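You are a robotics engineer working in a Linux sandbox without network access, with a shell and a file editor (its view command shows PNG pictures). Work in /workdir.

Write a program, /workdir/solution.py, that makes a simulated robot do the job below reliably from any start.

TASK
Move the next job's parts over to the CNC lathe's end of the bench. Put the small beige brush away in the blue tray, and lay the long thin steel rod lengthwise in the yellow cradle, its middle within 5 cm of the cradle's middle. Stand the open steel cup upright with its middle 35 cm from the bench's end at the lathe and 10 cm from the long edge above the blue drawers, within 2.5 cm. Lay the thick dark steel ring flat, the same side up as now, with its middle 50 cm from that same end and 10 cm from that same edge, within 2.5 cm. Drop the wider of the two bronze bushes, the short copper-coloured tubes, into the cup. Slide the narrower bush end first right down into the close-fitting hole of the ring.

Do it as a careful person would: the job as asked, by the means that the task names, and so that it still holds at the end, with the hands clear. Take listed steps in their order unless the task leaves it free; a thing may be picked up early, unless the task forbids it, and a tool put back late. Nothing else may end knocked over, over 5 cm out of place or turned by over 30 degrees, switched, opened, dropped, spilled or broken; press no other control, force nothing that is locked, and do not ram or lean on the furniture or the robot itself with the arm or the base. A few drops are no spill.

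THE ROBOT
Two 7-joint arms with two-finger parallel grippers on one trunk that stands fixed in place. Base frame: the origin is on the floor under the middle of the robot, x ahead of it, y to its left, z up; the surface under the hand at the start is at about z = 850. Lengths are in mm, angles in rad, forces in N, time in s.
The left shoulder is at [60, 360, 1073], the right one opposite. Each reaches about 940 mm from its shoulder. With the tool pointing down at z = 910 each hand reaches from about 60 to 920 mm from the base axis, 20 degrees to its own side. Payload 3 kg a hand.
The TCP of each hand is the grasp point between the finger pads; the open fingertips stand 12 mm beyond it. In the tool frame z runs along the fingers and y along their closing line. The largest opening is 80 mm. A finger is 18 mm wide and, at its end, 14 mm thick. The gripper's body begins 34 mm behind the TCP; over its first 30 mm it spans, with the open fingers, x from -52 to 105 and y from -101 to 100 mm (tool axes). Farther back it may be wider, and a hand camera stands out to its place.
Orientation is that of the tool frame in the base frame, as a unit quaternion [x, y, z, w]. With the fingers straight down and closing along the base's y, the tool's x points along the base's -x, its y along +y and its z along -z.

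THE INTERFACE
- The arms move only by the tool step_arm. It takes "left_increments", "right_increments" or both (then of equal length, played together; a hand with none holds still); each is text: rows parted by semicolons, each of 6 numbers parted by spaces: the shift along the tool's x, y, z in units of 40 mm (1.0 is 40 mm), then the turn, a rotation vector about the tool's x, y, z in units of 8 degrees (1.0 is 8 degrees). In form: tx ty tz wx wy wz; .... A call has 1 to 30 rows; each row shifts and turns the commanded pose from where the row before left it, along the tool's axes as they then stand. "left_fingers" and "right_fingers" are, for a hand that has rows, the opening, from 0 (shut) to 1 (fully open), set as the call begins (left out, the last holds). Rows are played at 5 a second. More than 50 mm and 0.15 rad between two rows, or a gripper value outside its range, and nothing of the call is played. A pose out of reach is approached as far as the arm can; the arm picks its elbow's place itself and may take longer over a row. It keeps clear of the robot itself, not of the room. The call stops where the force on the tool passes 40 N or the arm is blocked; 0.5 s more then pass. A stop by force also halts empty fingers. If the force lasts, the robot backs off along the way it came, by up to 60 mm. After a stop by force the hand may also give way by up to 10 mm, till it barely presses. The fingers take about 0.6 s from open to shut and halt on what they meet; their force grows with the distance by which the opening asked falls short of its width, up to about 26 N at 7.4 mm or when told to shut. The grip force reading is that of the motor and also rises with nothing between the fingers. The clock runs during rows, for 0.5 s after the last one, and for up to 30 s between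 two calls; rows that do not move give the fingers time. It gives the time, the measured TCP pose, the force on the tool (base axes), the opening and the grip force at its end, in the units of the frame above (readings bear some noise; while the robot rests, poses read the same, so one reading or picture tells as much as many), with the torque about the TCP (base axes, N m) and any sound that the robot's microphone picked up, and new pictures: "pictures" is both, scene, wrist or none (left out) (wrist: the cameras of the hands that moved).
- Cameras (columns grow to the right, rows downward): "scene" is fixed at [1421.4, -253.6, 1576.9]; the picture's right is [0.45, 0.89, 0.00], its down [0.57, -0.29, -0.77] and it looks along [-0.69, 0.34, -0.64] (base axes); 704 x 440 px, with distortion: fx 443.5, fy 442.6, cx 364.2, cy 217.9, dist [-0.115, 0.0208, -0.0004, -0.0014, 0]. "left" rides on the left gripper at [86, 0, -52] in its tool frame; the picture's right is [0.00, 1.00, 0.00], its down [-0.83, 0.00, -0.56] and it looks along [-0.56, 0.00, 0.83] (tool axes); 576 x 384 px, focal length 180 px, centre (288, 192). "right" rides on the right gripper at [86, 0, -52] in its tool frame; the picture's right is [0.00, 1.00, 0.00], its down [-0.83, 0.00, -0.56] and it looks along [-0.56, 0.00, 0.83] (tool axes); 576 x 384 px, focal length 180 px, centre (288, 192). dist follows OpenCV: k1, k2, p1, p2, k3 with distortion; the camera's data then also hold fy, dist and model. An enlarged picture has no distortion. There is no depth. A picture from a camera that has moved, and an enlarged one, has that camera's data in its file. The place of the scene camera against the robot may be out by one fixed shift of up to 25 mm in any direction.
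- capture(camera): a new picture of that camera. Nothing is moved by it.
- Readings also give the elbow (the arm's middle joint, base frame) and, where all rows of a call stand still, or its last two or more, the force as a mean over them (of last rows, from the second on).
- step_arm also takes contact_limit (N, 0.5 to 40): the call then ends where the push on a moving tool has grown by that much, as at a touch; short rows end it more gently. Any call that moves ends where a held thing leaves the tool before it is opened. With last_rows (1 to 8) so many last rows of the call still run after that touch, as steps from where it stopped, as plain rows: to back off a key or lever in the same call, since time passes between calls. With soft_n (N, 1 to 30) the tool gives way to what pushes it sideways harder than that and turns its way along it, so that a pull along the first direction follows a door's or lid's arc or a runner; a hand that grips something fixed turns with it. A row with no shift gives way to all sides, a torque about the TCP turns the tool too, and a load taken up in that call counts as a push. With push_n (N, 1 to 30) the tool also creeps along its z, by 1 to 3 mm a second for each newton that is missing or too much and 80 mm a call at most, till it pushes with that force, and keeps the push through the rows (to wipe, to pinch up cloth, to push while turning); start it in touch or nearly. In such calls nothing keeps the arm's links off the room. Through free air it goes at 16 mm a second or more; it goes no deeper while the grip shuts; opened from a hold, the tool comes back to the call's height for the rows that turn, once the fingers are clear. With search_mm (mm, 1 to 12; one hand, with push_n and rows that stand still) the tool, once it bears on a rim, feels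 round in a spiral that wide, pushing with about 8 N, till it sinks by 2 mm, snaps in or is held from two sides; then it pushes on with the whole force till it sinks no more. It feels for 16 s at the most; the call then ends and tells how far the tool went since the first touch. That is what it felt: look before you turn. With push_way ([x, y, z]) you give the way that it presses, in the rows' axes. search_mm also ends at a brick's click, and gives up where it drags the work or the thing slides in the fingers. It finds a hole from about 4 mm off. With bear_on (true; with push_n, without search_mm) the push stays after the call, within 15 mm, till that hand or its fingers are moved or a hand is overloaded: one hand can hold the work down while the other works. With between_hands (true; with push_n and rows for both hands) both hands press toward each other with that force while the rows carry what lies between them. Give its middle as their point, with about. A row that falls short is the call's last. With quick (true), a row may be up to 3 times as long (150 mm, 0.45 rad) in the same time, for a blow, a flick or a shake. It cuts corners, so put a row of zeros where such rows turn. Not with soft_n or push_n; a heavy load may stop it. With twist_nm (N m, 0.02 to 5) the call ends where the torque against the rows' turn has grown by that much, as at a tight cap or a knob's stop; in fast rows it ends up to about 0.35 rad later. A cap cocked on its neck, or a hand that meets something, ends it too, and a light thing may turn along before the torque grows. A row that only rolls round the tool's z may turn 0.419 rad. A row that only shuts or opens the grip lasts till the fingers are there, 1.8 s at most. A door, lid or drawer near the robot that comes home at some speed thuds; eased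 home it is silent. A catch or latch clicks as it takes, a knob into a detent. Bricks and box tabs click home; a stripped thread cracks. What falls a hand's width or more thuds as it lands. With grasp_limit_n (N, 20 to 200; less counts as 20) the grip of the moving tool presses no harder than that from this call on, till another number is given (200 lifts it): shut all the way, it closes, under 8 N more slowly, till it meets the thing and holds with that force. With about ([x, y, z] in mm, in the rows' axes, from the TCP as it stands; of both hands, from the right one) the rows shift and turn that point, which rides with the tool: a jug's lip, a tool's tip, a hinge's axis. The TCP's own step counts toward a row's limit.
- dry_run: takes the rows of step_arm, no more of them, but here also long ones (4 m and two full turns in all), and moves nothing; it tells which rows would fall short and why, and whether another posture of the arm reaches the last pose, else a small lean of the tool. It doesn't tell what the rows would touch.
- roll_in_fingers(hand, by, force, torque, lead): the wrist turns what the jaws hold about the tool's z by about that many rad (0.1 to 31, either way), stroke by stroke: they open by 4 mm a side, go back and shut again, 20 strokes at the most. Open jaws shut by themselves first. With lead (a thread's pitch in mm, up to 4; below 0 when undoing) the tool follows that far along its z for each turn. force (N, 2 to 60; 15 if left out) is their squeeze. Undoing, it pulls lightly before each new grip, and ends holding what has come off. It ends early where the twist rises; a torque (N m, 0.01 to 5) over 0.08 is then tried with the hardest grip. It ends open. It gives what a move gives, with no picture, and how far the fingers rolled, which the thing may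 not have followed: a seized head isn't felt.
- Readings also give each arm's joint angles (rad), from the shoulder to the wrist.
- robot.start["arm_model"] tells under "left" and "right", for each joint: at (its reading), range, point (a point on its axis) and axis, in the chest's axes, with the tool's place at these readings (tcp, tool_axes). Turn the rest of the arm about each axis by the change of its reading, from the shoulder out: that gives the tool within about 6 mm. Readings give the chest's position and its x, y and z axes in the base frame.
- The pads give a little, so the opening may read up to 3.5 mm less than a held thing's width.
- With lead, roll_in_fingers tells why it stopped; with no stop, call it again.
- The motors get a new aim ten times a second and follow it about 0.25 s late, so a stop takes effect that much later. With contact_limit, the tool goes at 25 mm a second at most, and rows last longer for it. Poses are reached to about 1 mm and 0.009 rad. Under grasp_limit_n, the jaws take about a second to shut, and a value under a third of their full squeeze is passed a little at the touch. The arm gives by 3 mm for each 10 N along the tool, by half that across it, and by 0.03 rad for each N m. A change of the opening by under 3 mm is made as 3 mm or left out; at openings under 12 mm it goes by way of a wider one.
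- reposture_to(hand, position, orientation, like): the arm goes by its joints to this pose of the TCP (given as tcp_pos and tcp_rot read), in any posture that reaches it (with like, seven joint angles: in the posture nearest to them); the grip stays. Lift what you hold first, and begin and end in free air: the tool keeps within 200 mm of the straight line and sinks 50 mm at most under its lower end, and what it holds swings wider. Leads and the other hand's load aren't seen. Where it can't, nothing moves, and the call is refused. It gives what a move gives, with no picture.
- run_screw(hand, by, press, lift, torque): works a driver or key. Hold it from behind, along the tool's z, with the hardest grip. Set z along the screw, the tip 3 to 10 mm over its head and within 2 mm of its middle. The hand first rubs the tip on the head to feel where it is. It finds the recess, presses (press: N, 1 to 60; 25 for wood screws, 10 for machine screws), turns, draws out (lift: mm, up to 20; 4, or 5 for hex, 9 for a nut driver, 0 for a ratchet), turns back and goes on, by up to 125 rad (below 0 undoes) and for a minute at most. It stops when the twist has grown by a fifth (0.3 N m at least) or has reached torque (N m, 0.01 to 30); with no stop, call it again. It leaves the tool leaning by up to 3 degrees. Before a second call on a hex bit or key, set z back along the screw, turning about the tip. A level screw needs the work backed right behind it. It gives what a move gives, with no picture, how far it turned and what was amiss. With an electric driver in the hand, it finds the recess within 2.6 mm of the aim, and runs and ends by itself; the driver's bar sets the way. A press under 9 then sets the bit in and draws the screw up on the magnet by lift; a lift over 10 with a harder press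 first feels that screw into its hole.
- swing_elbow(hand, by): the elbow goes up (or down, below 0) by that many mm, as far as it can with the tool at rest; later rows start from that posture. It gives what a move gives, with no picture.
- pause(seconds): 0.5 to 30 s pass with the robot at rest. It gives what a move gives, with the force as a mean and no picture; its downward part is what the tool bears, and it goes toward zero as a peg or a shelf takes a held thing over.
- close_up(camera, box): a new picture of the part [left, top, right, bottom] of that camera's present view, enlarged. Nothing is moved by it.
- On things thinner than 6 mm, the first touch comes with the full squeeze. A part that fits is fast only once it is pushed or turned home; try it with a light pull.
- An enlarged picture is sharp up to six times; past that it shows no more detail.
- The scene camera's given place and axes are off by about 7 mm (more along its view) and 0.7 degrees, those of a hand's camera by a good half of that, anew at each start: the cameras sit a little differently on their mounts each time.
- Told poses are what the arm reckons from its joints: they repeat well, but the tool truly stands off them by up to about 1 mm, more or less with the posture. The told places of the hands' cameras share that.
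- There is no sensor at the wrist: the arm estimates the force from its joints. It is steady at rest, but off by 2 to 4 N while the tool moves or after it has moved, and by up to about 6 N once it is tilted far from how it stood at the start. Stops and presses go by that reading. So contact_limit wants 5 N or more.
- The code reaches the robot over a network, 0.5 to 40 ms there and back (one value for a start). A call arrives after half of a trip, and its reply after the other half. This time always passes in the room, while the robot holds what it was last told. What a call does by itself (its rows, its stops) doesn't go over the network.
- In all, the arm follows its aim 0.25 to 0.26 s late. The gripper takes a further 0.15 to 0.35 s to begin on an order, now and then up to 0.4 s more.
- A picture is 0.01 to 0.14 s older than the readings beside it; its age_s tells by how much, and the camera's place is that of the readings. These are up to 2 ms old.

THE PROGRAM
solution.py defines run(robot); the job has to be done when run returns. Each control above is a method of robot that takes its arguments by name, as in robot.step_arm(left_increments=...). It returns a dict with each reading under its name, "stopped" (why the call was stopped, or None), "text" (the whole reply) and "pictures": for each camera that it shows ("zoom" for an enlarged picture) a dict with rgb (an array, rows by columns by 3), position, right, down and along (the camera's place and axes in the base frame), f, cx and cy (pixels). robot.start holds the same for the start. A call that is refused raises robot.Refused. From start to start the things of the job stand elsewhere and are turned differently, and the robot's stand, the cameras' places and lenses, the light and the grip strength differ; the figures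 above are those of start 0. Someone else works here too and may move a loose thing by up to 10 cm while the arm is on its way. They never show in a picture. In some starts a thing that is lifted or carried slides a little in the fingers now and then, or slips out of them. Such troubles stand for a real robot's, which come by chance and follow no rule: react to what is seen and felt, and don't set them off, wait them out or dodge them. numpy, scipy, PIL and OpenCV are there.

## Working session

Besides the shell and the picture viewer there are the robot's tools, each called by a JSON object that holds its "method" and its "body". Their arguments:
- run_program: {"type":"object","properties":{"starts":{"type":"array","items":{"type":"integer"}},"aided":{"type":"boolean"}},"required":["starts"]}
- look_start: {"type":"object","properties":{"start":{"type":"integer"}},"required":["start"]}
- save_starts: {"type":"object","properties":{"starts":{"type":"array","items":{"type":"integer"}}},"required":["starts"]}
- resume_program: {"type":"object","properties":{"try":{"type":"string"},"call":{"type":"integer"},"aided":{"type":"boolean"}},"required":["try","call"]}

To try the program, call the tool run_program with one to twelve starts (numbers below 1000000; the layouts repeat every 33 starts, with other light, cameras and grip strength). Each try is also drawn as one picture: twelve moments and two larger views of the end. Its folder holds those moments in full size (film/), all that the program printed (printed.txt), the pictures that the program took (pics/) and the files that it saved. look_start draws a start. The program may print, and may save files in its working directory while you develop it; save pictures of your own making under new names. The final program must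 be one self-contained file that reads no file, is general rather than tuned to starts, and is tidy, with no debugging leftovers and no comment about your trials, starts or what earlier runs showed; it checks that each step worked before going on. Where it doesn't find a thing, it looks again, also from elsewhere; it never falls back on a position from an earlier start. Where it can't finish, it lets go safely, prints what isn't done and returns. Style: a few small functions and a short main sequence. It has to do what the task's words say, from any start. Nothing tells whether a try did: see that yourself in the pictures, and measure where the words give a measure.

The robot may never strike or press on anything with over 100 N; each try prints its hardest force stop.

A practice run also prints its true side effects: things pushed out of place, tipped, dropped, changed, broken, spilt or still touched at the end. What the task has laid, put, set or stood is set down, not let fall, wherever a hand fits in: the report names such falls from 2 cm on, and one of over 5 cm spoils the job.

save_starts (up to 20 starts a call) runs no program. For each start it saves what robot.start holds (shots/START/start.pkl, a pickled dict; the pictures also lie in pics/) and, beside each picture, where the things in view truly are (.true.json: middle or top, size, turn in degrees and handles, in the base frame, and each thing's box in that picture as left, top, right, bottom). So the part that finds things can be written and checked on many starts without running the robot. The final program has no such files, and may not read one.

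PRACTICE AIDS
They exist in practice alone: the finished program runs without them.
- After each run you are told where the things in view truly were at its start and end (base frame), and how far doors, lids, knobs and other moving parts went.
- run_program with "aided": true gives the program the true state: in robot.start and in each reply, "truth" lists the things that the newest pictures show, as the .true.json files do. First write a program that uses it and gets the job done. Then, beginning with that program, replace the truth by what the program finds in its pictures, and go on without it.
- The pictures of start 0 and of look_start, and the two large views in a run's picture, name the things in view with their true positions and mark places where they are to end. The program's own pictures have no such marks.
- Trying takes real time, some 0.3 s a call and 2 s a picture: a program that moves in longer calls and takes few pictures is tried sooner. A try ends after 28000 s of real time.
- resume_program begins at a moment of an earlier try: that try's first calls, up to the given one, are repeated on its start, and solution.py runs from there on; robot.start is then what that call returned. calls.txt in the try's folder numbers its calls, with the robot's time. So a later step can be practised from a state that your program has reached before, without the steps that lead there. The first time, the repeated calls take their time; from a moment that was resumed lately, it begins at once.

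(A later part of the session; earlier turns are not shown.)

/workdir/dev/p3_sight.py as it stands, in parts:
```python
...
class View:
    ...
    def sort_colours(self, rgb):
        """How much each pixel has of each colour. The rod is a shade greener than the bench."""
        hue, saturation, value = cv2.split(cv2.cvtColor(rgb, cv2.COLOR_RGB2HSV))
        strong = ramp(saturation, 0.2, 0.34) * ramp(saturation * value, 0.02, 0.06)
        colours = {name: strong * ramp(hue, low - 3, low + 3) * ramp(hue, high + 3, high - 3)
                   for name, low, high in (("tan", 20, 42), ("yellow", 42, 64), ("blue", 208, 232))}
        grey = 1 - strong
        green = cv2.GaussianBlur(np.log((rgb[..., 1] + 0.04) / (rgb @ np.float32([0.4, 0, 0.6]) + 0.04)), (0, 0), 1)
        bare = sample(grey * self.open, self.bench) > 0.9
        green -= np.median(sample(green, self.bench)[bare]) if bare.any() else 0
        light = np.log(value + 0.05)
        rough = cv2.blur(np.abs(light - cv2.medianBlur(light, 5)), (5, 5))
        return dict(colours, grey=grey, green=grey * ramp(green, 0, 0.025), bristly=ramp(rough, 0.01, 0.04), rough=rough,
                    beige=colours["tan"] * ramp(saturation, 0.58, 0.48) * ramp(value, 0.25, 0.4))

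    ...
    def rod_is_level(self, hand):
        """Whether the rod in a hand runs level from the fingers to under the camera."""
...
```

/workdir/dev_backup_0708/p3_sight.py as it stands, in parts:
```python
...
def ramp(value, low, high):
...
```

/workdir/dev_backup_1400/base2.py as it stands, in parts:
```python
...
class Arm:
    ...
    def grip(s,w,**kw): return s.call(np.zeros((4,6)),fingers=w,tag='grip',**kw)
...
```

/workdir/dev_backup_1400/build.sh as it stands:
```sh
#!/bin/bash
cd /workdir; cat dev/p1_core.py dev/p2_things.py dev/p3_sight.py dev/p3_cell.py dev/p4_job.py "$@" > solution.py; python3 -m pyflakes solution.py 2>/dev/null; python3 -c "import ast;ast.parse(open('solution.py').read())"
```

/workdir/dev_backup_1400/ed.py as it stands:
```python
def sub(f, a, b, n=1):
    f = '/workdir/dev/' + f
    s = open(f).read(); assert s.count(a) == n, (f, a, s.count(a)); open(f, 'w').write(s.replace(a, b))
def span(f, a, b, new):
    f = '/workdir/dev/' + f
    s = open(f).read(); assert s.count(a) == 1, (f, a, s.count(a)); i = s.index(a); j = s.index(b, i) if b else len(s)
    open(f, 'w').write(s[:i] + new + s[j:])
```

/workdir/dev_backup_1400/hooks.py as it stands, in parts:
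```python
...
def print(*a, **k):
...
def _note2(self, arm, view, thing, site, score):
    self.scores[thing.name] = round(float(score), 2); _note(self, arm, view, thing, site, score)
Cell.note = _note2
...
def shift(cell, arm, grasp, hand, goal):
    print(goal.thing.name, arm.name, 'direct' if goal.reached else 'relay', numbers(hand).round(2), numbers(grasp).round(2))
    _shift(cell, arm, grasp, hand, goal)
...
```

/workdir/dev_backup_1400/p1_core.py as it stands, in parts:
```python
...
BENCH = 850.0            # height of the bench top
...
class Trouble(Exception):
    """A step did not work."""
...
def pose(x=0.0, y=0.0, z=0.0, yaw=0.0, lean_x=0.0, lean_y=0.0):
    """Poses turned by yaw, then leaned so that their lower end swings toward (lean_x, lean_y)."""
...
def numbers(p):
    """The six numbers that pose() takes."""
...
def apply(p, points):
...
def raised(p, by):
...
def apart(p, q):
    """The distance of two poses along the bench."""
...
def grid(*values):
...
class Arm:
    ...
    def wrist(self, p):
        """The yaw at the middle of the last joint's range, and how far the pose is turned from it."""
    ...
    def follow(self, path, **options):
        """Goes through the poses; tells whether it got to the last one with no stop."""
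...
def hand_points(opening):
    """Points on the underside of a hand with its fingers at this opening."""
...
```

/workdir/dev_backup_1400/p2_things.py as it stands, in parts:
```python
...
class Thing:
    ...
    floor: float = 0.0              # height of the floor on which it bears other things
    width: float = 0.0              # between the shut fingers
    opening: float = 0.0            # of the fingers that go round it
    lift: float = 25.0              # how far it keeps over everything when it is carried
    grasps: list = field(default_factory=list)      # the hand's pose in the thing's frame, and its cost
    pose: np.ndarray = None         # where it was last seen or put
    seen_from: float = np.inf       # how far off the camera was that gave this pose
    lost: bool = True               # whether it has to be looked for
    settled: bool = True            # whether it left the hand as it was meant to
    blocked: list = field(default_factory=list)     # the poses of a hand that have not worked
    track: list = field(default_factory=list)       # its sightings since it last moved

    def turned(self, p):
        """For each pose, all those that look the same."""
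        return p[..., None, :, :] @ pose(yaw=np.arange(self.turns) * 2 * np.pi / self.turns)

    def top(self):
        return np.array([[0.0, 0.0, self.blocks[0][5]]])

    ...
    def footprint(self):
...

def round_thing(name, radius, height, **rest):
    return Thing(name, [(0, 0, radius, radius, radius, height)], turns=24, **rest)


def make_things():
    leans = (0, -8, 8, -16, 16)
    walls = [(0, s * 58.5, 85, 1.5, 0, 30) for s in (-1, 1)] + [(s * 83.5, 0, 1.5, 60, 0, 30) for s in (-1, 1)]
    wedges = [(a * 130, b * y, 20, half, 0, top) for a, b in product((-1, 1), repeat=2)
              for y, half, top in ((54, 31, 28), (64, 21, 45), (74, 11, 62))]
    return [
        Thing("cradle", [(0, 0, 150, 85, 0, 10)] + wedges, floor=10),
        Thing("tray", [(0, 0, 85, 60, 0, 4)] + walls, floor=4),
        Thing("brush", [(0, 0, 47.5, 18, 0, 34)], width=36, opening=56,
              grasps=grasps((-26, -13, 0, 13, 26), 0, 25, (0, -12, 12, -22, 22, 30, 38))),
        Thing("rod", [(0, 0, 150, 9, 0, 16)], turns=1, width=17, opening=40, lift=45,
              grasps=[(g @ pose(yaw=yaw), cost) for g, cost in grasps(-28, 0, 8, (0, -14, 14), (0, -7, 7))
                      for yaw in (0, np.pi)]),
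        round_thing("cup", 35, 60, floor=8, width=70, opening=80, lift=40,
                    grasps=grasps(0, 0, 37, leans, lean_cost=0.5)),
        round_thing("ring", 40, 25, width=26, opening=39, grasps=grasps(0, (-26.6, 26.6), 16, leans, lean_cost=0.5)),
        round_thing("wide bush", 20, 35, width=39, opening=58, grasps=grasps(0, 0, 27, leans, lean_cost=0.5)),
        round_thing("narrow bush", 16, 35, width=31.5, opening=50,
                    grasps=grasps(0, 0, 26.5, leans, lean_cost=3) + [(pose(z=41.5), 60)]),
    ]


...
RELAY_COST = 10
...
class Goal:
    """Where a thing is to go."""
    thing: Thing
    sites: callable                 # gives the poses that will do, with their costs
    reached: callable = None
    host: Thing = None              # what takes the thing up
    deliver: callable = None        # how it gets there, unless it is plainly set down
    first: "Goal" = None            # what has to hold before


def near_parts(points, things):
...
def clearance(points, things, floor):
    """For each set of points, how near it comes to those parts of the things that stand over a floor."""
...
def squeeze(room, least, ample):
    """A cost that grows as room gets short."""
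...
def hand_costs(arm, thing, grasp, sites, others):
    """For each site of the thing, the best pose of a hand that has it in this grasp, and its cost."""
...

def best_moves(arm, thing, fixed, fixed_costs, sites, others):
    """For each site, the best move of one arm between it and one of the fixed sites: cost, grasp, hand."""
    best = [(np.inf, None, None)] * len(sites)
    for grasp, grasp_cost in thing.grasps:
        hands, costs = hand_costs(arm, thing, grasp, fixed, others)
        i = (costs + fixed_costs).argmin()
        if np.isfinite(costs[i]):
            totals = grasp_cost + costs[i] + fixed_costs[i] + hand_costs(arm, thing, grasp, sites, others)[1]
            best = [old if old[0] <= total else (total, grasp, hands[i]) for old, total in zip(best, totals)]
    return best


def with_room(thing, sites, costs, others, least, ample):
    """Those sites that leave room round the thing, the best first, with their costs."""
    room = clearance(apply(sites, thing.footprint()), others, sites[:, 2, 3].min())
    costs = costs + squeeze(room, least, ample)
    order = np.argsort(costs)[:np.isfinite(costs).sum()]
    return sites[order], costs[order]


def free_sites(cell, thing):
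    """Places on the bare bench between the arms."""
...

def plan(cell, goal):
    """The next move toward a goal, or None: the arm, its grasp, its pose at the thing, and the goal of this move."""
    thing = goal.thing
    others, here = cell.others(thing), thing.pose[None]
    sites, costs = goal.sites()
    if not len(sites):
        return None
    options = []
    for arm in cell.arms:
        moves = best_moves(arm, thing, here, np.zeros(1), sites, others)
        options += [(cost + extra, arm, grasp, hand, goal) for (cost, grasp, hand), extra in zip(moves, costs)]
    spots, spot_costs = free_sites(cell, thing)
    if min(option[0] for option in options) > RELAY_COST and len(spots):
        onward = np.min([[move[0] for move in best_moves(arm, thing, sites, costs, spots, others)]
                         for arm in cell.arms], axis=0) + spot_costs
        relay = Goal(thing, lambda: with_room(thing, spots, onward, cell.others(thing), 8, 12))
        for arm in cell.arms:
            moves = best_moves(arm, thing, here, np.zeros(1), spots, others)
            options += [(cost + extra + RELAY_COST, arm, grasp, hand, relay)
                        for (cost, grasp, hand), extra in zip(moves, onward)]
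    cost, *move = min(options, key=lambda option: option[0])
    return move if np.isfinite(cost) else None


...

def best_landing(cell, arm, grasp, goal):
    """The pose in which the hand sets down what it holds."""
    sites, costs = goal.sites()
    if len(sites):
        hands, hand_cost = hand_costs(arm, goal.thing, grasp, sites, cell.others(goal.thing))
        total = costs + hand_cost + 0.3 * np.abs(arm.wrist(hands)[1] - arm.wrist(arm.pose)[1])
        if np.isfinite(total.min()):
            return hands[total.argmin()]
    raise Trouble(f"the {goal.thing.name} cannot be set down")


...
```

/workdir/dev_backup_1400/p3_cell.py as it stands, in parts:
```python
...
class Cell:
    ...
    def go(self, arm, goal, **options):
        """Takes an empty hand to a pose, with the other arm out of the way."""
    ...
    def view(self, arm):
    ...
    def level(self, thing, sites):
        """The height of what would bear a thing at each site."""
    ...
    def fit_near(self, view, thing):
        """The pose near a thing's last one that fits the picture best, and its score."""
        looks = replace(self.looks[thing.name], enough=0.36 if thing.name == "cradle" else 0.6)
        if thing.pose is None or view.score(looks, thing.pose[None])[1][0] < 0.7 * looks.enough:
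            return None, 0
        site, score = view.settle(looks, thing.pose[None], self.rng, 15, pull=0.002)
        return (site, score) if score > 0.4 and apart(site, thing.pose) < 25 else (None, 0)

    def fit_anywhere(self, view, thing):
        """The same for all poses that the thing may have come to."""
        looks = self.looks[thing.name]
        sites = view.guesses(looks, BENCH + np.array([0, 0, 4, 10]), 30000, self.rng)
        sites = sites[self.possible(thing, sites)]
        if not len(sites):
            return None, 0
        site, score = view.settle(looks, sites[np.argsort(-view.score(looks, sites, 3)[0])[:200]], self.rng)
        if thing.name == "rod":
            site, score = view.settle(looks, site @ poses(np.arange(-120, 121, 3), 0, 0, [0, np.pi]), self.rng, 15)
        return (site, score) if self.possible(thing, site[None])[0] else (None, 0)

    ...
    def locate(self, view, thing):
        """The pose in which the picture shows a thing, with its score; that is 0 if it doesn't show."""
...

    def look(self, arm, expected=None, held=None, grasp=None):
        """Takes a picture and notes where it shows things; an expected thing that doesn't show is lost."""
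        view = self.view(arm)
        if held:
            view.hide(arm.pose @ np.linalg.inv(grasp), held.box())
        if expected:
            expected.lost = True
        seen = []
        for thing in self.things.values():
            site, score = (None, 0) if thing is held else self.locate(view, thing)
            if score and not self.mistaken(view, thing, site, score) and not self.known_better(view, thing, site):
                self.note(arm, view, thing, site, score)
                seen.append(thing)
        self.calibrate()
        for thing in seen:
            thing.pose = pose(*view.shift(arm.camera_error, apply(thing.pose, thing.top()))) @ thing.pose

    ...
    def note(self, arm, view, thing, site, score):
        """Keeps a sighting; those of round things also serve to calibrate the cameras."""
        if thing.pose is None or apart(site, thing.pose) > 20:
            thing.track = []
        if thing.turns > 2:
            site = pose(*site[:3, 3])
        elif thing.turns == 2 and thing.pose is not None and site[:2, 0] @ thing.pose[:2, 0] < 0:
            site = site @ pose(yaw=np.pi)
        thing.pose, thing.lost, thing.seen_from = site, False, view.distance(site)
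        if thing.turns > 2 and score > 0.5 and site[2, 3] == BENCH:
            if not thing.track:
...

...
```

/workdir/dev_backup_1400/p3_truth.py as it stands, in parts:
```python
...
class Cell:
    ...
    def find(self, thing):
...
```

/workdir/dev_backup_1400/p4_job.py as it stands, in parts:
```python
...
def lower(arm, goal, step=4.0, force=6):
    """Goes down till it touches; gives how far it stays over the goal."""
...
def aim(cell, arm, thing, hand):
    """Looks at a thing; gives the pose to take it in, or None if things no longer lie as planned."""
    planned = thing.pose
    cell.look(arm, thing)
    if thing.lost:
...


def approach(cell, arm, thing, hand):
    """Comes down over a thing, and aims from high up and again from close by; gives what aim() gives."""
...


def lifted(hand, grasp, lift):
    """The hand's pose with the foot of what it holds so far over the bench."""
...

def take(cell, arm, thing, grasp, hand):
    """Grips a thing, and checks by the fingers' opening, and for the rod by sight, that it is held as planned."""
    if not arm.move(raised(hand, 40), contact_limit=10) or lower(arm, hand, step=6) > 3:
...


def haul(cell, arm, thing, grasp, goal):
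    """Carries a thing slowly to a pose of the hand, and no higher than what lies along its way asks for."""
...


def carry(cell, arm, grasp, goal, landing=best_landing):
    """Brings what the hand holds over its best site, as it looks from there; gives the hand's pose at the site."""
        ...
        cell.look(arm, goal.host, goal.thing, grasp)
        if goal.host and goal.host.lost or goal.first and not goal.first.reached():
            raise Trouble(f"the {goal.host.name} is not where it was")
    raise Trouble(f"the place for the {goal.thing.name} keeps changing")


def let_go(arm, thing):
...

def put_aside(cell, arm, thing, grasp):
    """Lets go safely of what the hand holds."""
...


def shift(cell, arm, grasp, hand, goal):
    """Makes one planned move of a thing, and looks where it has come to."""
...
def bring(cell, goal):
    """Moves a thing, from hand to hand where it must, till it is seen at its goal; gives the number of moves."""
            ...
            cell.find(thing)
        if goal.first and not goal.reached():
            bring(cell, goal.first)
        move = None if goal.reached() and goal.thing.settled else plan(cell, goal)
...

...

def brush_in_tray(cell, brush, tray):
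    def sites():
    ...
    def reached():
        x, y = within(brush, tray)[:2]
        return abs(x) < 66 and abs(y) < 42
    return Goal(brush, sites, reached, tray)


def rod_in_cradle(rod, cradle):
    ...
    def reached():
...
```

{"method": "resume_program", "body": {"try": "027_start178", "call": 36, "aided": true}}

```text
start 178: the program ran to its end; ended at 79 s after 1 calls; force stops 0; side effects: swarf brush tipped; picture: runs/031_start178/film.png
truly, at the start (base frame, mm): small hand brush middle [790.0, -250.0, 877.0], turned 0.0 degrees; bush tray top [899.0, 81.0, 854.0], turned 9.0 degrees; long drift middle [634.0, 449.0, 858.0], turned 70.0 degrees; yellow cradle seat top [790.0, -250.0, 877.0], turned -90.0 degrees; steel housing middle [572.0, 27.0, 880.0], turned 5.0 degrees; bench front strip top [645.0, 50.0, 850.0], turned -90.0 degrees; ring gauge middle [562.0, -92.0, 862.0], turned 17.0 degrees; large bronze bush middle [679.0, -2.0, 867.0], turned 134.0 degrees; small bronze bush middle [543.0, 97.0, 867.0], turned 89.0 degrees; ring gauge bore top [562.0, -92.0, 850.0], turned 17.0 degrees; yellow cradle middle [790.0, -250.0, 881.0], turned -90.0 degrees; work light switch middle [610.0, -657.0, 1208.0], turned to 30.0 degrees (shut -30.0, open 30.0); turret index button middle [600.0, -662.0, 1078.0], slid to -0.0 (shut 0.0, open 4.0); chuck button middle [700.0, -662.0, 1078.0], slid to -0.0 (shut 0.0, open 4.0); speed dial middle [750.0, -657.0, 1208.0], turned to 0.0 degrees (shut -50.0, open 50.0); right bench drawer middle [697.0, -267.0, 734.0], slid to 0.0 (shut 0.0, open 400.0)
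truly, at the end (base frame, mm): small hand brush middle [645.0, -228.0, 867.0], turned 68.0 degrees; bush tray top [899.0, 81.0, 854.0], turned 9.0 degrees; long drift middle [634.0, 449.0, 858.0], turned 70.0 degrees; yellow cradle seat top [790.0, -250.0, 877.0], turned -90.0 degrees; steel housing middle [572.0, 27.0, 880.0], turned 5.0 degrees; bench front strip top [645.0, 50.0, 850.0], turned -90.0 degrees; ring gauge middle [562.0, -92.0, 862.0], turned 17.0 degrees; large bronze bush middle [679.0, -2.0, 867.0], turned 134.0 degrees; small bronze bush middle [543.0, 97.0, 867.0], turned 89.0 degrees; ring gauge bore top [562.0, -92.0, 850.0], turned 17.0 degrees; yellow cradle middle [790.0, -250.0, 881.0], turned -90.0 degrees; right bench drawer middle [697.0, -267.0, 734.0], slid to 0.0 (shut 0.0, open 400.0); blue bush tray middle [899.0, 81.0, 865.0], turned 9.0 degrees; chuck button middle [700.0, -662.0, 1078.0], slid to -0.0 (shut 0.0, open 4.0); turret index button middle [600.0, -662.0, 1078.0], slid to -0.0 (shut 0.0, open 4.0); cycle stop button middle [800.0, -662.0, 1078.0], slid to -0.0 (shut 0.0, open 4.0)
truly, parts that move: work light switch turns from -30 (shut) to 30 (open) degrees: 30 at the start, 30 to 30 on the way, 30 at the end; turret index button slides from 0 (shut) to 4 (open) mm: -0 at the start, -0 to -0 on the way, -0 at the end; chuck button slides from 0 (shut) to 4 (open) mm: -0 at the start, -0 to -0 on the way, -0 at the end; speed dial turns from -50 (shut) to 50 (open) degrees: 0 at the start, 0 to 0 on the way, 0 at the end; right bench drawer slides from 0 (shut) to 400 (open) mm: 0 at the start, 0 to 0 on the way, 0 at the end; cycle stop button slides from 0 (shut) to 4 (open) mm: -0 at the start, -0 to -0 on the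 way, -0 at the end
```

```bash
cd /workdir; cat runs/027_start176/printed.txt; grep -n "rod\|END" runs/027_start176/log.txt | cut -c1-520 | head -20; cat dev/slips.py; python3 dev/slips.py runs/02[3-7]* 2>&1 | grep -i brush
```

```text
Not done: no hand can bring the rod to its place
3:    [10] look l rod 0.57 [13.   0.6  0.  -0. ]
23:rod left relay [734.91 401.34 864.    -0.    -0.    -0.  ] [-28.     0.    14.     3.14  -0.    -0.  ]
30:rod right direct [676.22  32.41 864.    -0.26  -0.    -0.  ] [-28.     0.    14.     3.14  -0.    -0.  ]
72:Not done: no hand can bring the rod to its place
73:END {'brush': ([930.0, 266.0, 871.0], -17.0, 0), 'tray': ([940.0, 254.0, 854.0], 127.0, None), 'rod': ([690.0, 10.0, 858.0], 165.0, 0), 'cup': ([621.0, -244.0, 880.0], 92.0, 0), 'strip': ([645.0, 100.0, 850.0], -90.0, None), 'ring': ([621.0, -89.0, 862.0], 106.0, 0), 'wide bush': ([622.0, -244.0, 875.0], 64.0, 0), 'narrow bush': ([621.0, -89.0, 867.0], -20.0, 0), 'cradle': ([790.0, -200.0, 881.0], -90.0, 0)}
import sys,re; sys.path.insert(0,'dev')
from lib import *
for d in sys.argv[1:]:
    M=pickle.load(open(d+'/meta.pkl','rb')); L=open(d+'/log.txt').read().split('\n')
    for i,l in enumerate(L):
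        if 'left the tool' in l:
            n=int(re.search(r'\[(\d+)\]',l)[1]); stop=re.search(r'stop (\[.*?\])',l)[1]
            head=[x for x in L[:i] if re.match(r'\w[\w ]* (left|right) (direct|relay)',x)][-1]; name=re.match(r'(.*?) (left|right)',head)[1]
            a=[m for m in M if m['n']<n][-1]['truth'][name]; b=[m for m in M if m['n']>n][0]['truth'][name]
            print(d[-10:],name,head.split('[')[1][:22],'stop',stop,'| from',a['centre'],a['yaw'],'to',b['centre'],b['yaw'],b.get('tilt'))
3_start115 brush  787.96 -249.91  888.5 stop [610.1, 72.2, 901.5] | from [790.0, -250.0, 877.0] 0.0 to [620.0, 55.0, 867.0] 35.0 0
3_start118 brush 628.19 222.15 878.25   stop [750.5, 249.6, 903.0] | from [615.0, 198.0, 867.0] 60.0 to [756.0, 239.0, 867.0] 126.0 0
5_start165 brush  837.19 -151.28  888.4 stop [807.2, -131.5, 913.3] | from [840.0, -150.0, 877.0] 0.0 to [831.0, -155.0, 877.0] 0.0 0
5_start165 brush  828.55 -154.63  888.4 stop [828.1, -155.8, 913.8] | from [831.0, -155.0, 877.0] 0.0 to [832.0, -154.0, 877.0] 5.0 0
5_start165 brush  829.83 -154.52  888.4 stop [651.1, -40.4, 904.1] | from [832.0, -154.0, 877.0] 5.0 to [658.0, -58.0, 867.0] 26.0 0
7_start178 brush  788.72 -246.99  888.5 stop [680.9, -248.7, 913.8] | from [790.0, -250.0, 877.0] 0.0 to [645.0, -228.0, 867.0] 68.0 180
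7_start179 brush 580.52 -87.76 878.25   stop [786.6, 70.5, 915.1] | from [593.0, -80.0, 867.0] 30.0 to [788.0, 63.0, 867.0] 2.0 0
7_start180 brush 618.69  32.47 878.42   stop [618.2, 32.3, 911.4] | from [612.0, 20.0, 867.0] 60.0 to [610.0, 31.0, 867.0] 75.0 0
7_start181 brush  790.52 -248.64  888.5 stop [786.9, -54.0, 939.5] | from [790.0, -250.0, 877.0] 0.0 to [766.0, -26.0, 868.0] 62.0 90
7_start183 brush 617.1   98.3  878.03   stop [711.6, 136.4, 919.2] | from [620.0, 99.0, 867.0] 45.0 to [673.0, 129.0, 868.0] 61.0 90
```

View /workdir/runs/027_start176/film.png

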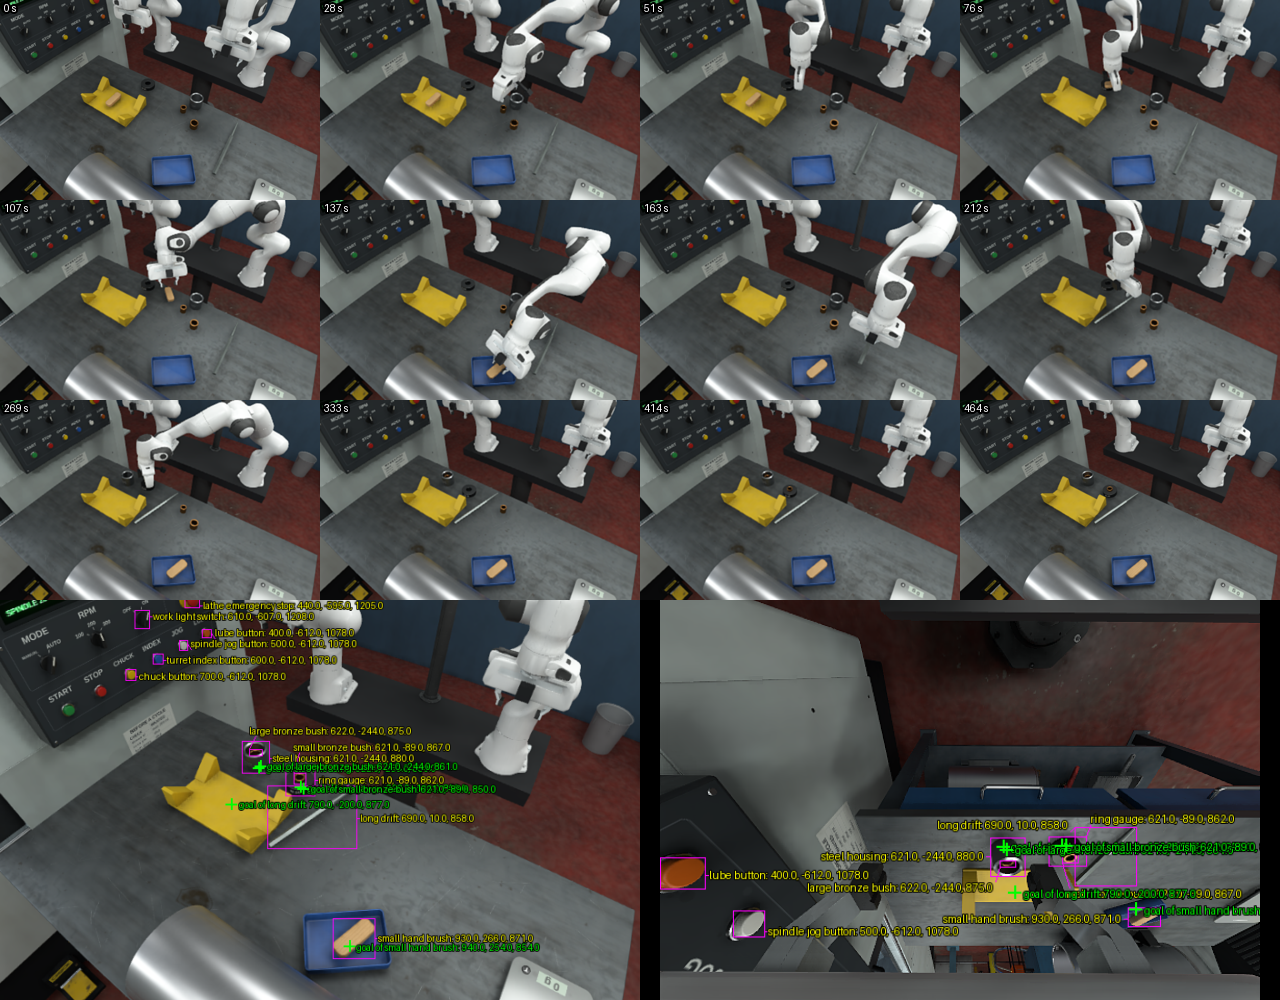

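```bash
cd /workdir; cat > /tmp/e.py <<'EOF'
import sys; sys.path.insert(0,'/workdir/dev')
from ed import *
# ---- things
sub('p2_things.py','''    settled: bool = True            # whether it left the hand as it was meant to
''','''    settled: bool = True            # whether it left the hand as it was meant to
    tipped: int = 0                 # by how many quarter turns it has rolled over
''')
sub('p2_things.py','''    def top(self):
''','''    def stance(self):
        return self.name + ("", " on its side", " on its back")[self.tipped]

    def top(self):
''')
sub('p2_things.py','''def round_thing(''','''def rod_grasps(along, leans=(0,), rolls=(0,)):
    return [(hand @ pose(yaw=yaw), cost) for hand, cost in grasps(along, 0, 8, leans, rolls) for yaw in (0, np.pi)]


def round_thing(''')
sub('p2_things.py','''width=36, opening=56,
              grasps=grasps((-26, -13, 0, 13, 26), 0, 25, (0, -12, 12, -22, 22, 30, 38))),''','''width=36, opening=56, lift=15,
              grasps=grasps((-26, -13, 0, 13, 26), 0, 22, (0, -12, 12, -22, 22, 30, 38))),''')
sub('p2_things.py','''              grasps=[(g @ pose(yaw=yaw), cost) for g, cost in grasps(-28, 0, 8, (0, -14, 14), (0, -7, 7))
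                      for yaw in (0, np.pi)]),''','''              grasps=rod_grasps(-28, (0, -14, 14), (0, -7, 7))),''')
sub('p2_things.py','''    first: "Goal" = None            # what has to hold before
''','''    first: "Goal" = None            # what has to hold before
    grasps: list = None             # those that it takes, unless they are the thing's own
''')
span('p2_things.py','def best_moves(','def with_room(','''def best_moves(arm, goal, fixed, fixed_costs, sites, others):
    """For each site, the best move of one arm between it and one of the fixed sites: cost, grasp, hand."""
    thing, best = goal.thing, [(np.inf, None, None)] * len(sites)
    for grasp, grasp_cost in (goal.grasps or thing.grasps) if len(sites) and len(fixed) else ():
        hands, costs = hand_costs(arm, thing, grasp, fixed, others)
        i = (costs + fixed_costs).argmin()
        if np.isfinite(costs[i]):
            totals = grasp_cost + costs[i] + fixed_costs[i] + hand_costs(arm, thing, grasp, sites, others)[1]
            best = [old if old[0] <= total else (total, grasp, hands[i]) for old, total in zip(best, totals)]
    return best


''')
sub('p2_things.py','''    room = clearance(apply(sites, thing.footprint()), others, sites[:, 2, 3].min())
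    costs = costs +''','''    room = clearance(apply(sites, thing.footprint()), others, sites[:, 2, 3].min(initial=np.inf))
    costs = costs +''')
span('p2_things.py','def plan(cell, goal)','def best_landing(','''def drag_sites(cell, thing):
    """Places near by with a straight and clear way to them."""
    shifts = grid(range(-90, 91, 15), range(-90, 91, 15), 0)
    sites = pose(*shifts.T) @ thing.pose
    points = apply(thing.pose, thing.footprint())
    swept = np.concatenate([points + part * shifts[:, None] for part in (0.25, 0.5, 0.75)], axis=1)
    good = (clearance(swept, cell.others(thing), BENCH) > 3) & (sites[:, 0, 3] > cell.corner[0, 3] + 80)
    return sites[good], apart(sites[good], thing.pose) / 50


def aside(cell, thing):
    return Goal(thing, lambda: free_sites(cell, thing))


def stage(cell, goal, spots, costs, **rest):
    """A goal on the way to another one: those of the spots from which the thing can get on."""
    thing = goal.thing
    onward = [[move[0] for move in best_moves(arm, goal, *goal.sites(), spots, cell.others(thing))]
              for arm in cell.arms]
    costs = costs + np.min(onward, axis=0) + RELAY_COST
    return Goal(thing, lambda: with_room(thing, spots, costs, cell.others(thing), 8, 12), **rest)


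def best_move(cell, goal):
    """The cost of the best single move to a goal, and that move: arm, grasp, the hand's pose at the thing, goal."""
    sites, costs = goal.sites()
    options = [(np.inf, None)]
    for arm in cell.arms:
        moves = best_moves(arm, goal, goal.thing.pose[None], np.zeros(1), sites, cell.others(goal.thing))
        options += [(cost + extra, (arm, grasp, hand, goal)) for (cost, grasp, hand), extra in zip(moves, costs)]
    return min(options, key=lambda option: option[0])


def plan(cell, goal):
    """The next move toward a goal, straight there or to a place between the arms; None if there is none."""
    cost, move = best_move(cell, goal)
    if cost > RELAY_COST:
        relay_cost, relay = best_move(cell, stage(cell, goal, *free_sites(cell, goal.thing)))
        return relay if relay_cost < cost else move
    return move


def plan_clearing(cell, goal):
    """The next move of a loose thing that is in the way of a goal, or one that drags the rod into the open."""
    thing = goal.thing
    for other in cell.others(thing):
        if other.grasps and other is not goal.host:
            kept, other.pose = other.pose, None
            helps = plan(cell, goal)
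            other.pose = kept
            move = helps and plan(cell, aside(cell, other))
            if move:
                return move
    if thing.name == "rod" and not plan(cell, aside(cell, thing)):
        _, move = best_move(cell, stage(cell, aside(cell, thing), *drag_sites(cell, thing), deliver=drag,
                                        grasps=rod_grasps(range(-135, 50, 15))))
        if move:
            return move
    raise Trouble(f"no hand can bring the {thing.name} to its place")


''')
# ---- sight
sub('p3_sight.py','''        return dict(colours, grey=grey, green=grey * ramp(green, 0, 0.025), bristly=ramp(rough, 0.01, 0.04), rough=rough,
''','''        return dict(colours, grey=grey, green=grey * ramp(green, 0, 0.025), bristly=ramp(rough, 0.01, 0.04),
''')
# ---- cell
sub('p3_cell.py','replace(self.looks[thing.name], enough','replace(self.looks[thing.stance()], enough')
sub('p3_cell.py','''        looks = self.looks[thing.name]
        sites = view.guesses''','''        looks = self.looks[thing.stance()]
        sites = view.guesses''')
sub('p3_cell.py','''    def look(self, arm,''','''    def locate_tipped(self, view, brush, site, score):
        """The same for a brush that fits poorly; notes it if another way up fits clearly better."""
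        for quarters in range(3):
            found = self.locate(view, replace(brush, tipped=quarters, pose=None))
            if found[1] > max(0.62, score + 0.05):
                (site, score), brush.tipped = found, quarters
        return site, score

    def look(self, arm,''')
sub('p3_cell.py','''else self.locate(view, thing)
''','''else self.locate(view, thing)
            if thing.name == "brush" and thing.lost and score < 0.7:
                site, score = self.locate_tipped(view, thing, site, score)
''')
sub('p3_cell.py','''elif thing.turns == 2 and thing.pose is not None and''','''elif thing.turns == 2 and thing.tipped != 1 and thing.pose is not None and''')
# ---- job
span('p4_job.py','    planned = thing.pose\n','def approach','''    planned, tipped = thing.pose, thing.tipped
    cell.look(arm, thing)
    if thing.lost or thing.tipped != tipped:
        thing.blocked.append(hand)
        return None
    moved = thing.pose @ np.linalg.inv(planned)
    room = clearance(apply(moved @ hand[None], hand_points(thing.opening)), cell.others(thing), thing.pose[2, 3])[0]
    return moved @ hand if apart(thing.pose, planned) <= 20 and abs(numbers(moved)[3]) <= 0.2 and room >= 3 else None


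''')
span('p4_job.py','def take(','def haul','''def take(arm, thing, hand):
    """Grips a thing, and checks by the fingers' opening that it is held."""
    if not arm.move(raised(hand, 40), contact_limit=10) or lower(arm, hand, step=6) > 3:
        thing.blocked.append(hand)
        raise Trouble(f"the hand does not get down to the {thing.name}")
    arm.grip(0)
    if abs(arm.width - thing.width) > 5:
        arm.grip(thing.opening)
        raise Trouble(f"the {thing.name} is not between the fingers")
    thing.settled = False


def check_balance(cell, arm, rod, grasp, hand):
    """Lifts the rod, and puts it back unless it is seen to hang level."""
    if arm.move(lifted(hand, grasp, 100), step=15) and not cell.view(arm).rod_is_level(arm.pose):
        lower(arm, hand, step=6)
        let_go(arm, rod)
        raise Trouble("the rod hangs askew")


''')
sub('p4_job.py','''        take(cell, arm, thing, grasp, hand)
''','''        take(arm, thing, hand)
        if thing.name == "rod" and goal.deliver is not drag:
            check_balance(cell, arm, thing, grasp, hand)
''')
sub('p4_job.py','''def put_aside(''','''def drag(cell, arm, grasp, goal):
    arm.move(best_landing(cell, arm, grasp, goal), step=6, contact_limit=12)
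    let_go(arm, goal.thing)


def upending(yaw=0.0):
    """The poses of a hand that swings the brush, held near one end, from lying to standing."""
    angle = np.linspace(0, np.pi / 2, 25)
    height = 73.5 * np.sin(angle) + 17 * np.cos(angle)
    return pose(26, yaw=yaw) @ pose(0, 0, height, 0, angle - np.pi / 4) @ pose(z=3.5)


def best_upending(cell, arm, grasp, goal, turn):
    """The hand's pose at a site with room and reach to swing the brush up, and down again after a turn."""
    brush, others = replace(goal.thing, turns=1), cell.others(goal.thing)
    sites, costs = goal.sites()
    sites, costs = goal.thing.turned(sites).reshape(-1, 4, 4), np.repeat(costs, 2)
    for hand in np.r_[upending()[::12], upending(turn)[::12]] if len(sites) else ():
        costs += hand_costs(arm, brush, hand, sites, others)[1]
    laid = sites @ upending(turn)[0] @ np.linalg.inv(grasp)
    costs += (squeeze(clearance(apply(laid, brush.footprint()), others, BENCH), 8, 45)
              + squeeze(laid[:, 0, 3] - cell.corner[0, 3], 50, 80))
    if not np.isfinite(costs).any():
        raise Trouble("there is no room to right the brush")
    return sites[costs.argmin()] @ grasp


def swing(arm, brush, path):
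    """Takes the brush through these poses of the hand, just over the bench, and sets it down."""
    arm.move(raised(path[0], 12), step=10)
    if arm.follow(np.r_[[arm.pose], raised(path[1:], 12)]):
        lower(arm, raised(path[-1], -4), step=3)
    let_go(arm, brush)


def turn_over(cell, arm, grasp, goal):
    """Stands the brush on end, takes it again from another side, and lays it down on its bristles."""
    brush = goal.thing
    turn = brush.tipped * np.pi / 2 * np.sign(arm.pose[:3, 1] @ brush.pose[:3, 1])
    site = carry(cell, arm, grasp, goal, lambda *args: best_upending(*args, turn)) @ np.linalg.inv(grasp)
    swing(arm, brush, site @ upending())
    down = site @ upending(turn)[::-1]
    cell.go(arm, raised(down[0], 60), opening=brush.opening)
    take(arm, brush, down[0])
    swing(arm, brush, down)
    brush.tipped = 0


def put_aside(''')
sub('p4_job.py','''        if goal.host and goal.host.lost or goal.first and not goal.first.reached():
''','''        if goal.host and goal.host.lost or goal.first and not goal.first.reached():
''')
sub('p4_job.py','''        return abs(x) < 66 and abs(y) < 42
    return Goal(brush, sites, reached, tray)
''','''        return abs(x) < 66 and abs(y) < 42 and not brush.tipped
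    return Goal(brush, sites, reached, tray, first=upright(cell, brush))
''')
sub('p4_job.py','''def brush_in_tray(''','''def upright(cell, brush):
    return replace(aside(cell, brush), reached=lambda: not brush.tipped, deliver=turn_over, grasps=[(upending()[0], 0)])


def brush_in_tray(''')
sub('p4_job.py','''        if goal.first and not goal.reached():
            bring''','''        if goal.first and not goal.reached() and not goal.first.reached():
            bring''')
sub('hooks.py',"self.scores[thing.name] = round(float(score), 2);","self.scores[thing.name] = round(float(score), 2) + 10 * thing.tipped;")
sub('hooks.py',"'direct' if goal.reached else 'relay'","'direct' if goal.reached else 'relay', goal.deliver and goal.deliver.__name__")
EOF
python3 /tmp/e.py; dev/build.sh dev/hooks.py; grep -n "def bring" -A16 dev/p4_job.py
```

```text
245:def bring(cell, goal):
246-    """Moves a thing, from hand to hand where it must, till it is seen at its goal; gives the number of moves."""
247-    for moves in range(12):
248-        for thing in filter(None, (goal.host, goal.thing)):
249-            cell.find(thing)
250-        if goal.first and not goal.reached() and not goal.first.reached():
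251-            bring(cell, goal.first)
252-        move = None if goal.reached() and goal.thing.settled else plan(cell, goal)
253-        if goal.reached() and not move:
254-            return moves
255-        shift(cell, *(move or plan_clearing(cell, goal)))
256-    raise Trouble(f"the {goal.thing.name} does not get to its place")
257-
258-
259-# ---------------------------------------------------------------- the job
260-
261-def within(thing, host):
```

```bash
cd /workdir; cat > /tmp/e.py <<'EOF'
import sys; sys.path.insert(0,'/workdir/dev')
from ed import *
span('p4_job.py','    for moves in range(12):','    raise Trouble(f"the {goal.thing.name} does not get to its place")','''    for moves in range(14):
        for thing in filter(None, (goal.host, goal.thing)):
            cell.find(thing)
        due = goal.first if goal.first and not goal.first.reached() and not goal.reached() else goal
        move = None if due.reached() and due.thing.settled else plan(cell, due)
        if due.reached() and not move:
            return moves
        shift(cell, *(move or plan_clearing(cell, due)))
''')
EOF
python3 /tmp/e.py
cat > dev/x_only.py <<'EOF'

def work(cell):
    cradle, tray, brush, rod, cup, ring, wide, narrow = cell.things.values()
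    goal = brush_in_tray(cell, brush, tray) if ONLY == 'brush' else rod_in_cradle(rod, cradle)
    bring(cell, goal)
    return []
_swing = swing
def swing(arm, brush, path):
    def j(): print('      joints', np.round(SPY.last[arm.name + '_joint angles'], 2), 'predicted', arm.wrist(arm.pose)[1].round(2), numbers(arm.pose).round(2), arm.width)
    j(); _swing(arm, brush, path); j()
    t = [t for t in SPY.capture(camera='scene')['truth'] if t['name'] == 'small hand brush']
    print('      brush', [(x['centre'], x['yaw'], x['tilt']) for x in t])
EOF
echo "ONLY='brush'" > dev/x_b.py; echo "ONLY='rod'" > dev/x_r.py
dev/build.sh dev/hooks.py dev/x_b.py dev/x_only.py
export OMP_NUM_THREADS=1 OPENBLAS_NUM_THREADS=1; time python3 dev/plan_test.py 0 1 2 3 4 5 6 7 8 9 10 11 12 13 14 15 16 17 18 19
```

```text
0 bru r l12 c19/23 r39/146|bru l l38 c53/9 r195/23|rod l l14 c54/18 r133/91|rod r l9 c22/20 r100/39|cup r l0 c39/37 r41/174|rin l l0 c29/21 r61/78|wid l l15 c60/60 r173/30|nar l l0 c60/27 r179/69 dip 0.0 [] 2s
1 bru r l22 c14/10 r152/23|rod l l0 c60/18 r172/124|rod r l0 c18/25 r51/71|cup r l0 c39/29 r181/241|rin r l0 c25/42 r253/210|wid r l0 c29/60 r43/236|nar l l0 c60/27 r229/47 dip 0.0 [] 2s
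2 bru r l0 c24/34 r59/157|bru l l29 c33/17 r218/20|rod l l14 c18/18 r174/130|rod r l0 c23/25 r160/63|cup r l0 c60/37 r247/233|rin l l0 c29/21 r89/91|wid r l0 c56/60 r34/228|nar l l0 c60/27 r264/79 dip 0.0 [] 3s
3 bru r l12 c19/27 r51/78|bru l l29 c19/4 r197/25|rod l l0 c18/23 r76/169|rod r l9 c23/36 r65/40|cup r l0 c53/37 r142/184|rin l l0 c33/21 r49/50|wid l l0 c29/34 r185/115|wid r l0 c25/60 r94/180|nar l l0 c60/27 r234/40 dip 0.0 [] 3s
4 bru r l0 c24/18 r72/189|bru l l0 c18/12 r193/53|rod l l0 c60/23 r286/297|rod r l0 c23/25 r53/63|cup r l0 c27/37 r187/233|rin l l0 c27/21 r47/91|wid r l0 c28/60 r103/228|nar r l0 c60/29 r92/186 dip 0.0 [] 3s
5 bru r l0 c24/22 r68/113|bru l l22 c24/14 r196/36|rod l l0 c41/23 r121/192|rod r l0 c23/25 r141/71|cup r l0 c53/53 r224/241|rin r l0 c23/42 r84/210|wid l l0 c37/39 r143/130|wid r l0 c23/60 r130/235|nar l l0 c60/27 r198/46 dip 0.0 [] 3s
6 bru l l38 c9/9 r26/77|rod l l0 c60/23 r170/276|rod r l0 c23/25 r91/53|cup r l0 c59/37 r171/222|rin r l0 c21/42 r45/165|wid l l8 c36/60 r167/39|nar l l0 c60/27 r315/110 dip 0.0 [] 2s
7 bru r l22 c29/14 r104/45|bru l l21 c25/10 r61/41|rod r l0 c13/25 r31/63|cup r l0 c40/37 r182/233|rin l l0 c29/21 r89/91|wid r l8 c28/60 r44/258|nar l l0 c46/27 r181/79 dip 0.0 [] 1s
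8 bru r l0 c24/17 r46/68|bru l l29 c19/9 r160/40|rod r l14 c8/20 r40/71|cup r l0 c60/37 r189/233|rin l l0 c38/21 r63/91|wid l l15 c46/60 r211/30|nar l l0 c60/27 r197/79 dip 0.0 [] 2s
9 bru r l0 c24/28 r59/131|bru l l38 c22/13 r245/15|rod l l0 c60/30 r261/220|rod r l0 c30/25 r172/63|cup r l0 c60/37 r235/233|rin r l0 c44/42 r72/189|wid l l15 c22/60 r188/30|nar l l0 c60/27 r237/79 dip 0.0 [] 3s
10 bru r l0 c24/23 r55/84|bru l l29 c21/10 r51/40|rod l l0 c60/26 r125/74|rod r l0 c26/40 r41/65|cup r l0 c22/53 r188/241|rin r l0 c25/42 r133/210|wid r l0 c26/60 r34/235|nar r l0 c60/29 r78/205 dip 0.0 [] 2s
11 bru r l0 c24/30 r59/153|bru l l29 c34/12 r189/24|rod l l0 c60/26 r128/106|rod r l0 c26/40 r74/55|cup r l0 c34/28 r77/233|rin l l0 c28/20 r91/76|wid l l15 c33/60 r196/30|nar r l0 c60/29 r49/186 dip 0.0 [] 3s
12 bru r l0 c24/24 r59/144|bru l l12 c25/10 r239/36|rod l l0 c36/26 r127/203|rod r l0 c26/25 r157/63|cup r l0 c42/37 r200/233|rin r l0 c23/42 r57/189|wid l l15 c60/60 r276/30|nar r l0 c60/29 r98/186 dip 0.0 [] 2s
13 bru r l0 c24/23 r68/44|bru l l29 c29/9 r201/38|rod l l0 c60/30 r239/289|rod r l0 c30/40 r61/65|cup r l0 c27/53 r164/241|rin r l0 c57/42 r238/210|wid r l0 c31/60 r91/236|nar l l0 c60/27 r256/46 dip 0.0 [] 2s
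14 bru r l0 c24/24 r68/192|bru l l22 c25/14 r195/38|rod l l0 c60/23 r271/159|rod r l0 c23/25 r230/71|cup r l15 c35/30 r38/262|rin r l0 c30/42 r227/210|wid r l0 c30/60 r97/236|nar l l0 c60/27 r222/46 dip 0.0 [] 2s
15 bru r l0 c24/22 r68/136|bru l l12 c27/11 r157/38|rod l l0 c18/23 r152/141|rod r l0 c23/40 r120/65|cup r l0 c22/53 r181/241|rin r l0 c27/42 r44/211|wid r l0 c29/60 r67/236|nar l l0 c60/27 r278/47 dip 0.0 [] 2s
16 bru r l0 c24/27 r68/100|bru l l38 c20/8 r216/19|rod r l14 c18/20 r56/75|cup r l0 c60/53 r211/241|rin l l0 c30/21 r74/59|wid l l0 c41/39 r104/130|wid r l0 c23/60 r130/235|nar l l0 c60/27 r213/46 dip 0.0 [] 3s
17 bru r l0 c24/19 r46/61|bru l l11 c16/15 r169/41|rod l l0 c60/26 r270/282|rod r l0 c26/25 r76/63|cup r l0 c60/37 r177/233|rin l l0 c26/20 r59/75|wid r l15 c19/60 r32/272|nar l l0 c60/27 r193/79 dip 0.0 [] 2s
18 bru r l12 c19/44 r51/122|bru l l22 c26/19 r212/30|rod l l14 c18/20 r113/166|rod r l9 c29/20 r73/49|cup r l0 c60/37 r159/184|rin l l15 c17/24 r38/98|wid l l0 c29/29 r202/97|wid r l0 c27/60 r77/180|nar l l0 c60/27 r253/40 dip 0.0 [] 2s
19 bru r l12 c19/14 r64/84|bru l l21 c9/10 r110/35|rod l l0 c60/23 r121/237|rod r l9 c23/20 r49/49|cup r l0 c43/37 r71/184|rin r l0 c59/42 r157/144|wid r l15 c60/52 r34/227|nar l l0 c60/27 r257/40 dip 0.0 [] 2s
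real	0m47.572s
user	0m47.083s
sys	0m0.176s
```

{"method": "resume_program", "body": {"try": "027_start181", "call": 37, "aided": true}}

```text
start 181: the program ran to its end; ended at 331 s after 113 calls; force stops 0; side effects: none; picture: runs/032_start181/film.png
truly, at the start (base frame, mm): small hand brush middle [790.0, -250.0, 877.0], turned 0.0 degrees; bush tray top [956.0, 160.0, 854.0], turned -133.0 degrees; long drift middle [557.0, 296.0, 858.0], turned 70.0 degrees; yellow cradle seat top [790.0, -250.0, 877.0], turned -90.0 degrees; steel housing middle [576.0, -65.0, 880.0], turned -129.0 degrees; bench front strip top [645.0, 50.0, 850.0], turned -90.0 degrees; ring gauge middle [745.0, 95.0, 862.0], turned 35.0 degrees; large bronze bush middle [757.0, 274.0, 867.0], turned -42.0 degrees; small bronze bush middle [646.0, 270.0, 867.0], turned 132.0 degrees; ring gauge bore top [745.0, 95.0, 850.0], turned 35.0 degrees; yellow cradle middle [790.0, -250.0, 881.0], turned -90.0 degrees; work light switch middle [610.0, -657.0, 1208.0], turned to 30.0 degrees (shut -30.0, open 30.0); lathe emergency stop middle [440.0, -645.0, 1205.0], slid to 0.0 (shut 0.0, open 7.0); turret index button middle [600.0, -662.0, 1078.0], slid to -0.0 (shut 0.0, open 4.0); spindle jog button middle [500.0, -662.0, 1078.0], slid to -0.0 (shut 0.0, open 4.0); speed dial middle [750.0, -657.0, 1208.0], turned to 0.0 degrees (shut -50.0, open 50.0)
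truly, at the end (base frame, mm): small hand brush middle [941.0, 150.0, 871.0], turned 146.0 degrees; bush tray top [956.0, 160.0, 854.0], turned -133.0 degrees; long drift middle [557.0, 296.0, 858.0], turned 70.0 degrees; yellow cradle seat top [790.0, -250.0, 877.0], turned -90.0 degrees; steel housing middle [576.0, -65.0, 880.0], turned -129.0 degrees; bench front strip top [645.0, 50.0, 850.0], turned -90.0 degrees; ring gauge middle [745.0, 95.0, 862.0], turned 35.0 degrees; large bronze bush middle [757.0, 274.0, 867.0], turned -42.0 degrees; small bronze bush middle [646.0, 270.0, 867.0], turned 132.0 degrees; ring gauge bore top [745.0, 95.0, 850.0], turned 35.0 degrees; lathe emergency stop middle [440.0, -645.0, 1205.0], slid to 0.0 (shut 0.0, open 7.0); lube button middle [400.0, -662.0, 1078.0], slid to -0.0 (shut 0.0, open 4.0); spindle jog button middle [500.0, -662.0, 1078.0], slid to -0.0 (shut 0.0, open 4.0); turret index button middle [600.0, -662.0, 1078.0], slid to -0.0 (shut 0.0, open 4.0); work light switch middle [610.0, -657.0, 1208.0], turned to 30.0 degrees (shut -30.0, open 30.0)
truly, parts that move: work light switch turns from -30 (shut) to 30 (open) degrees: 30 at the start, 30 to 30 on the way, 30 at the end; lathe emergency stop slides from 0 (shut) to 7 (open) mm: 0 at the start, 0 to 0 on the way, 0 at the end; turret index button slides from 0 (shut) to 4 (open) mm: -0 at the start, -0 to -0 on the way, -0 at the end; spindle jog button slides from 0 (shut) to 4 (open) mm: -0 at the start, -0 to -0 on the way, -0 at the end; speed dial turns from -50 (shut) to 50 (open) degrees: 0 at the start, 0 to 0 on the way, 0 at the end; right bench drawer slides from 0 (shut) to 400 (open) mm: 0 at the start, 0 to 0 on the way, 0 at the end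; chuck button slides from 0 (shut) to 4 (open) mm: -0 at the start, -0 to -0 on the way, -0 at the end; lube button slides from 0 (shut) to 4 (open) mm: -0 at the start, -0 to -0 on the way, -0 at the end
Trying again, as the brush was lost on the way.
```

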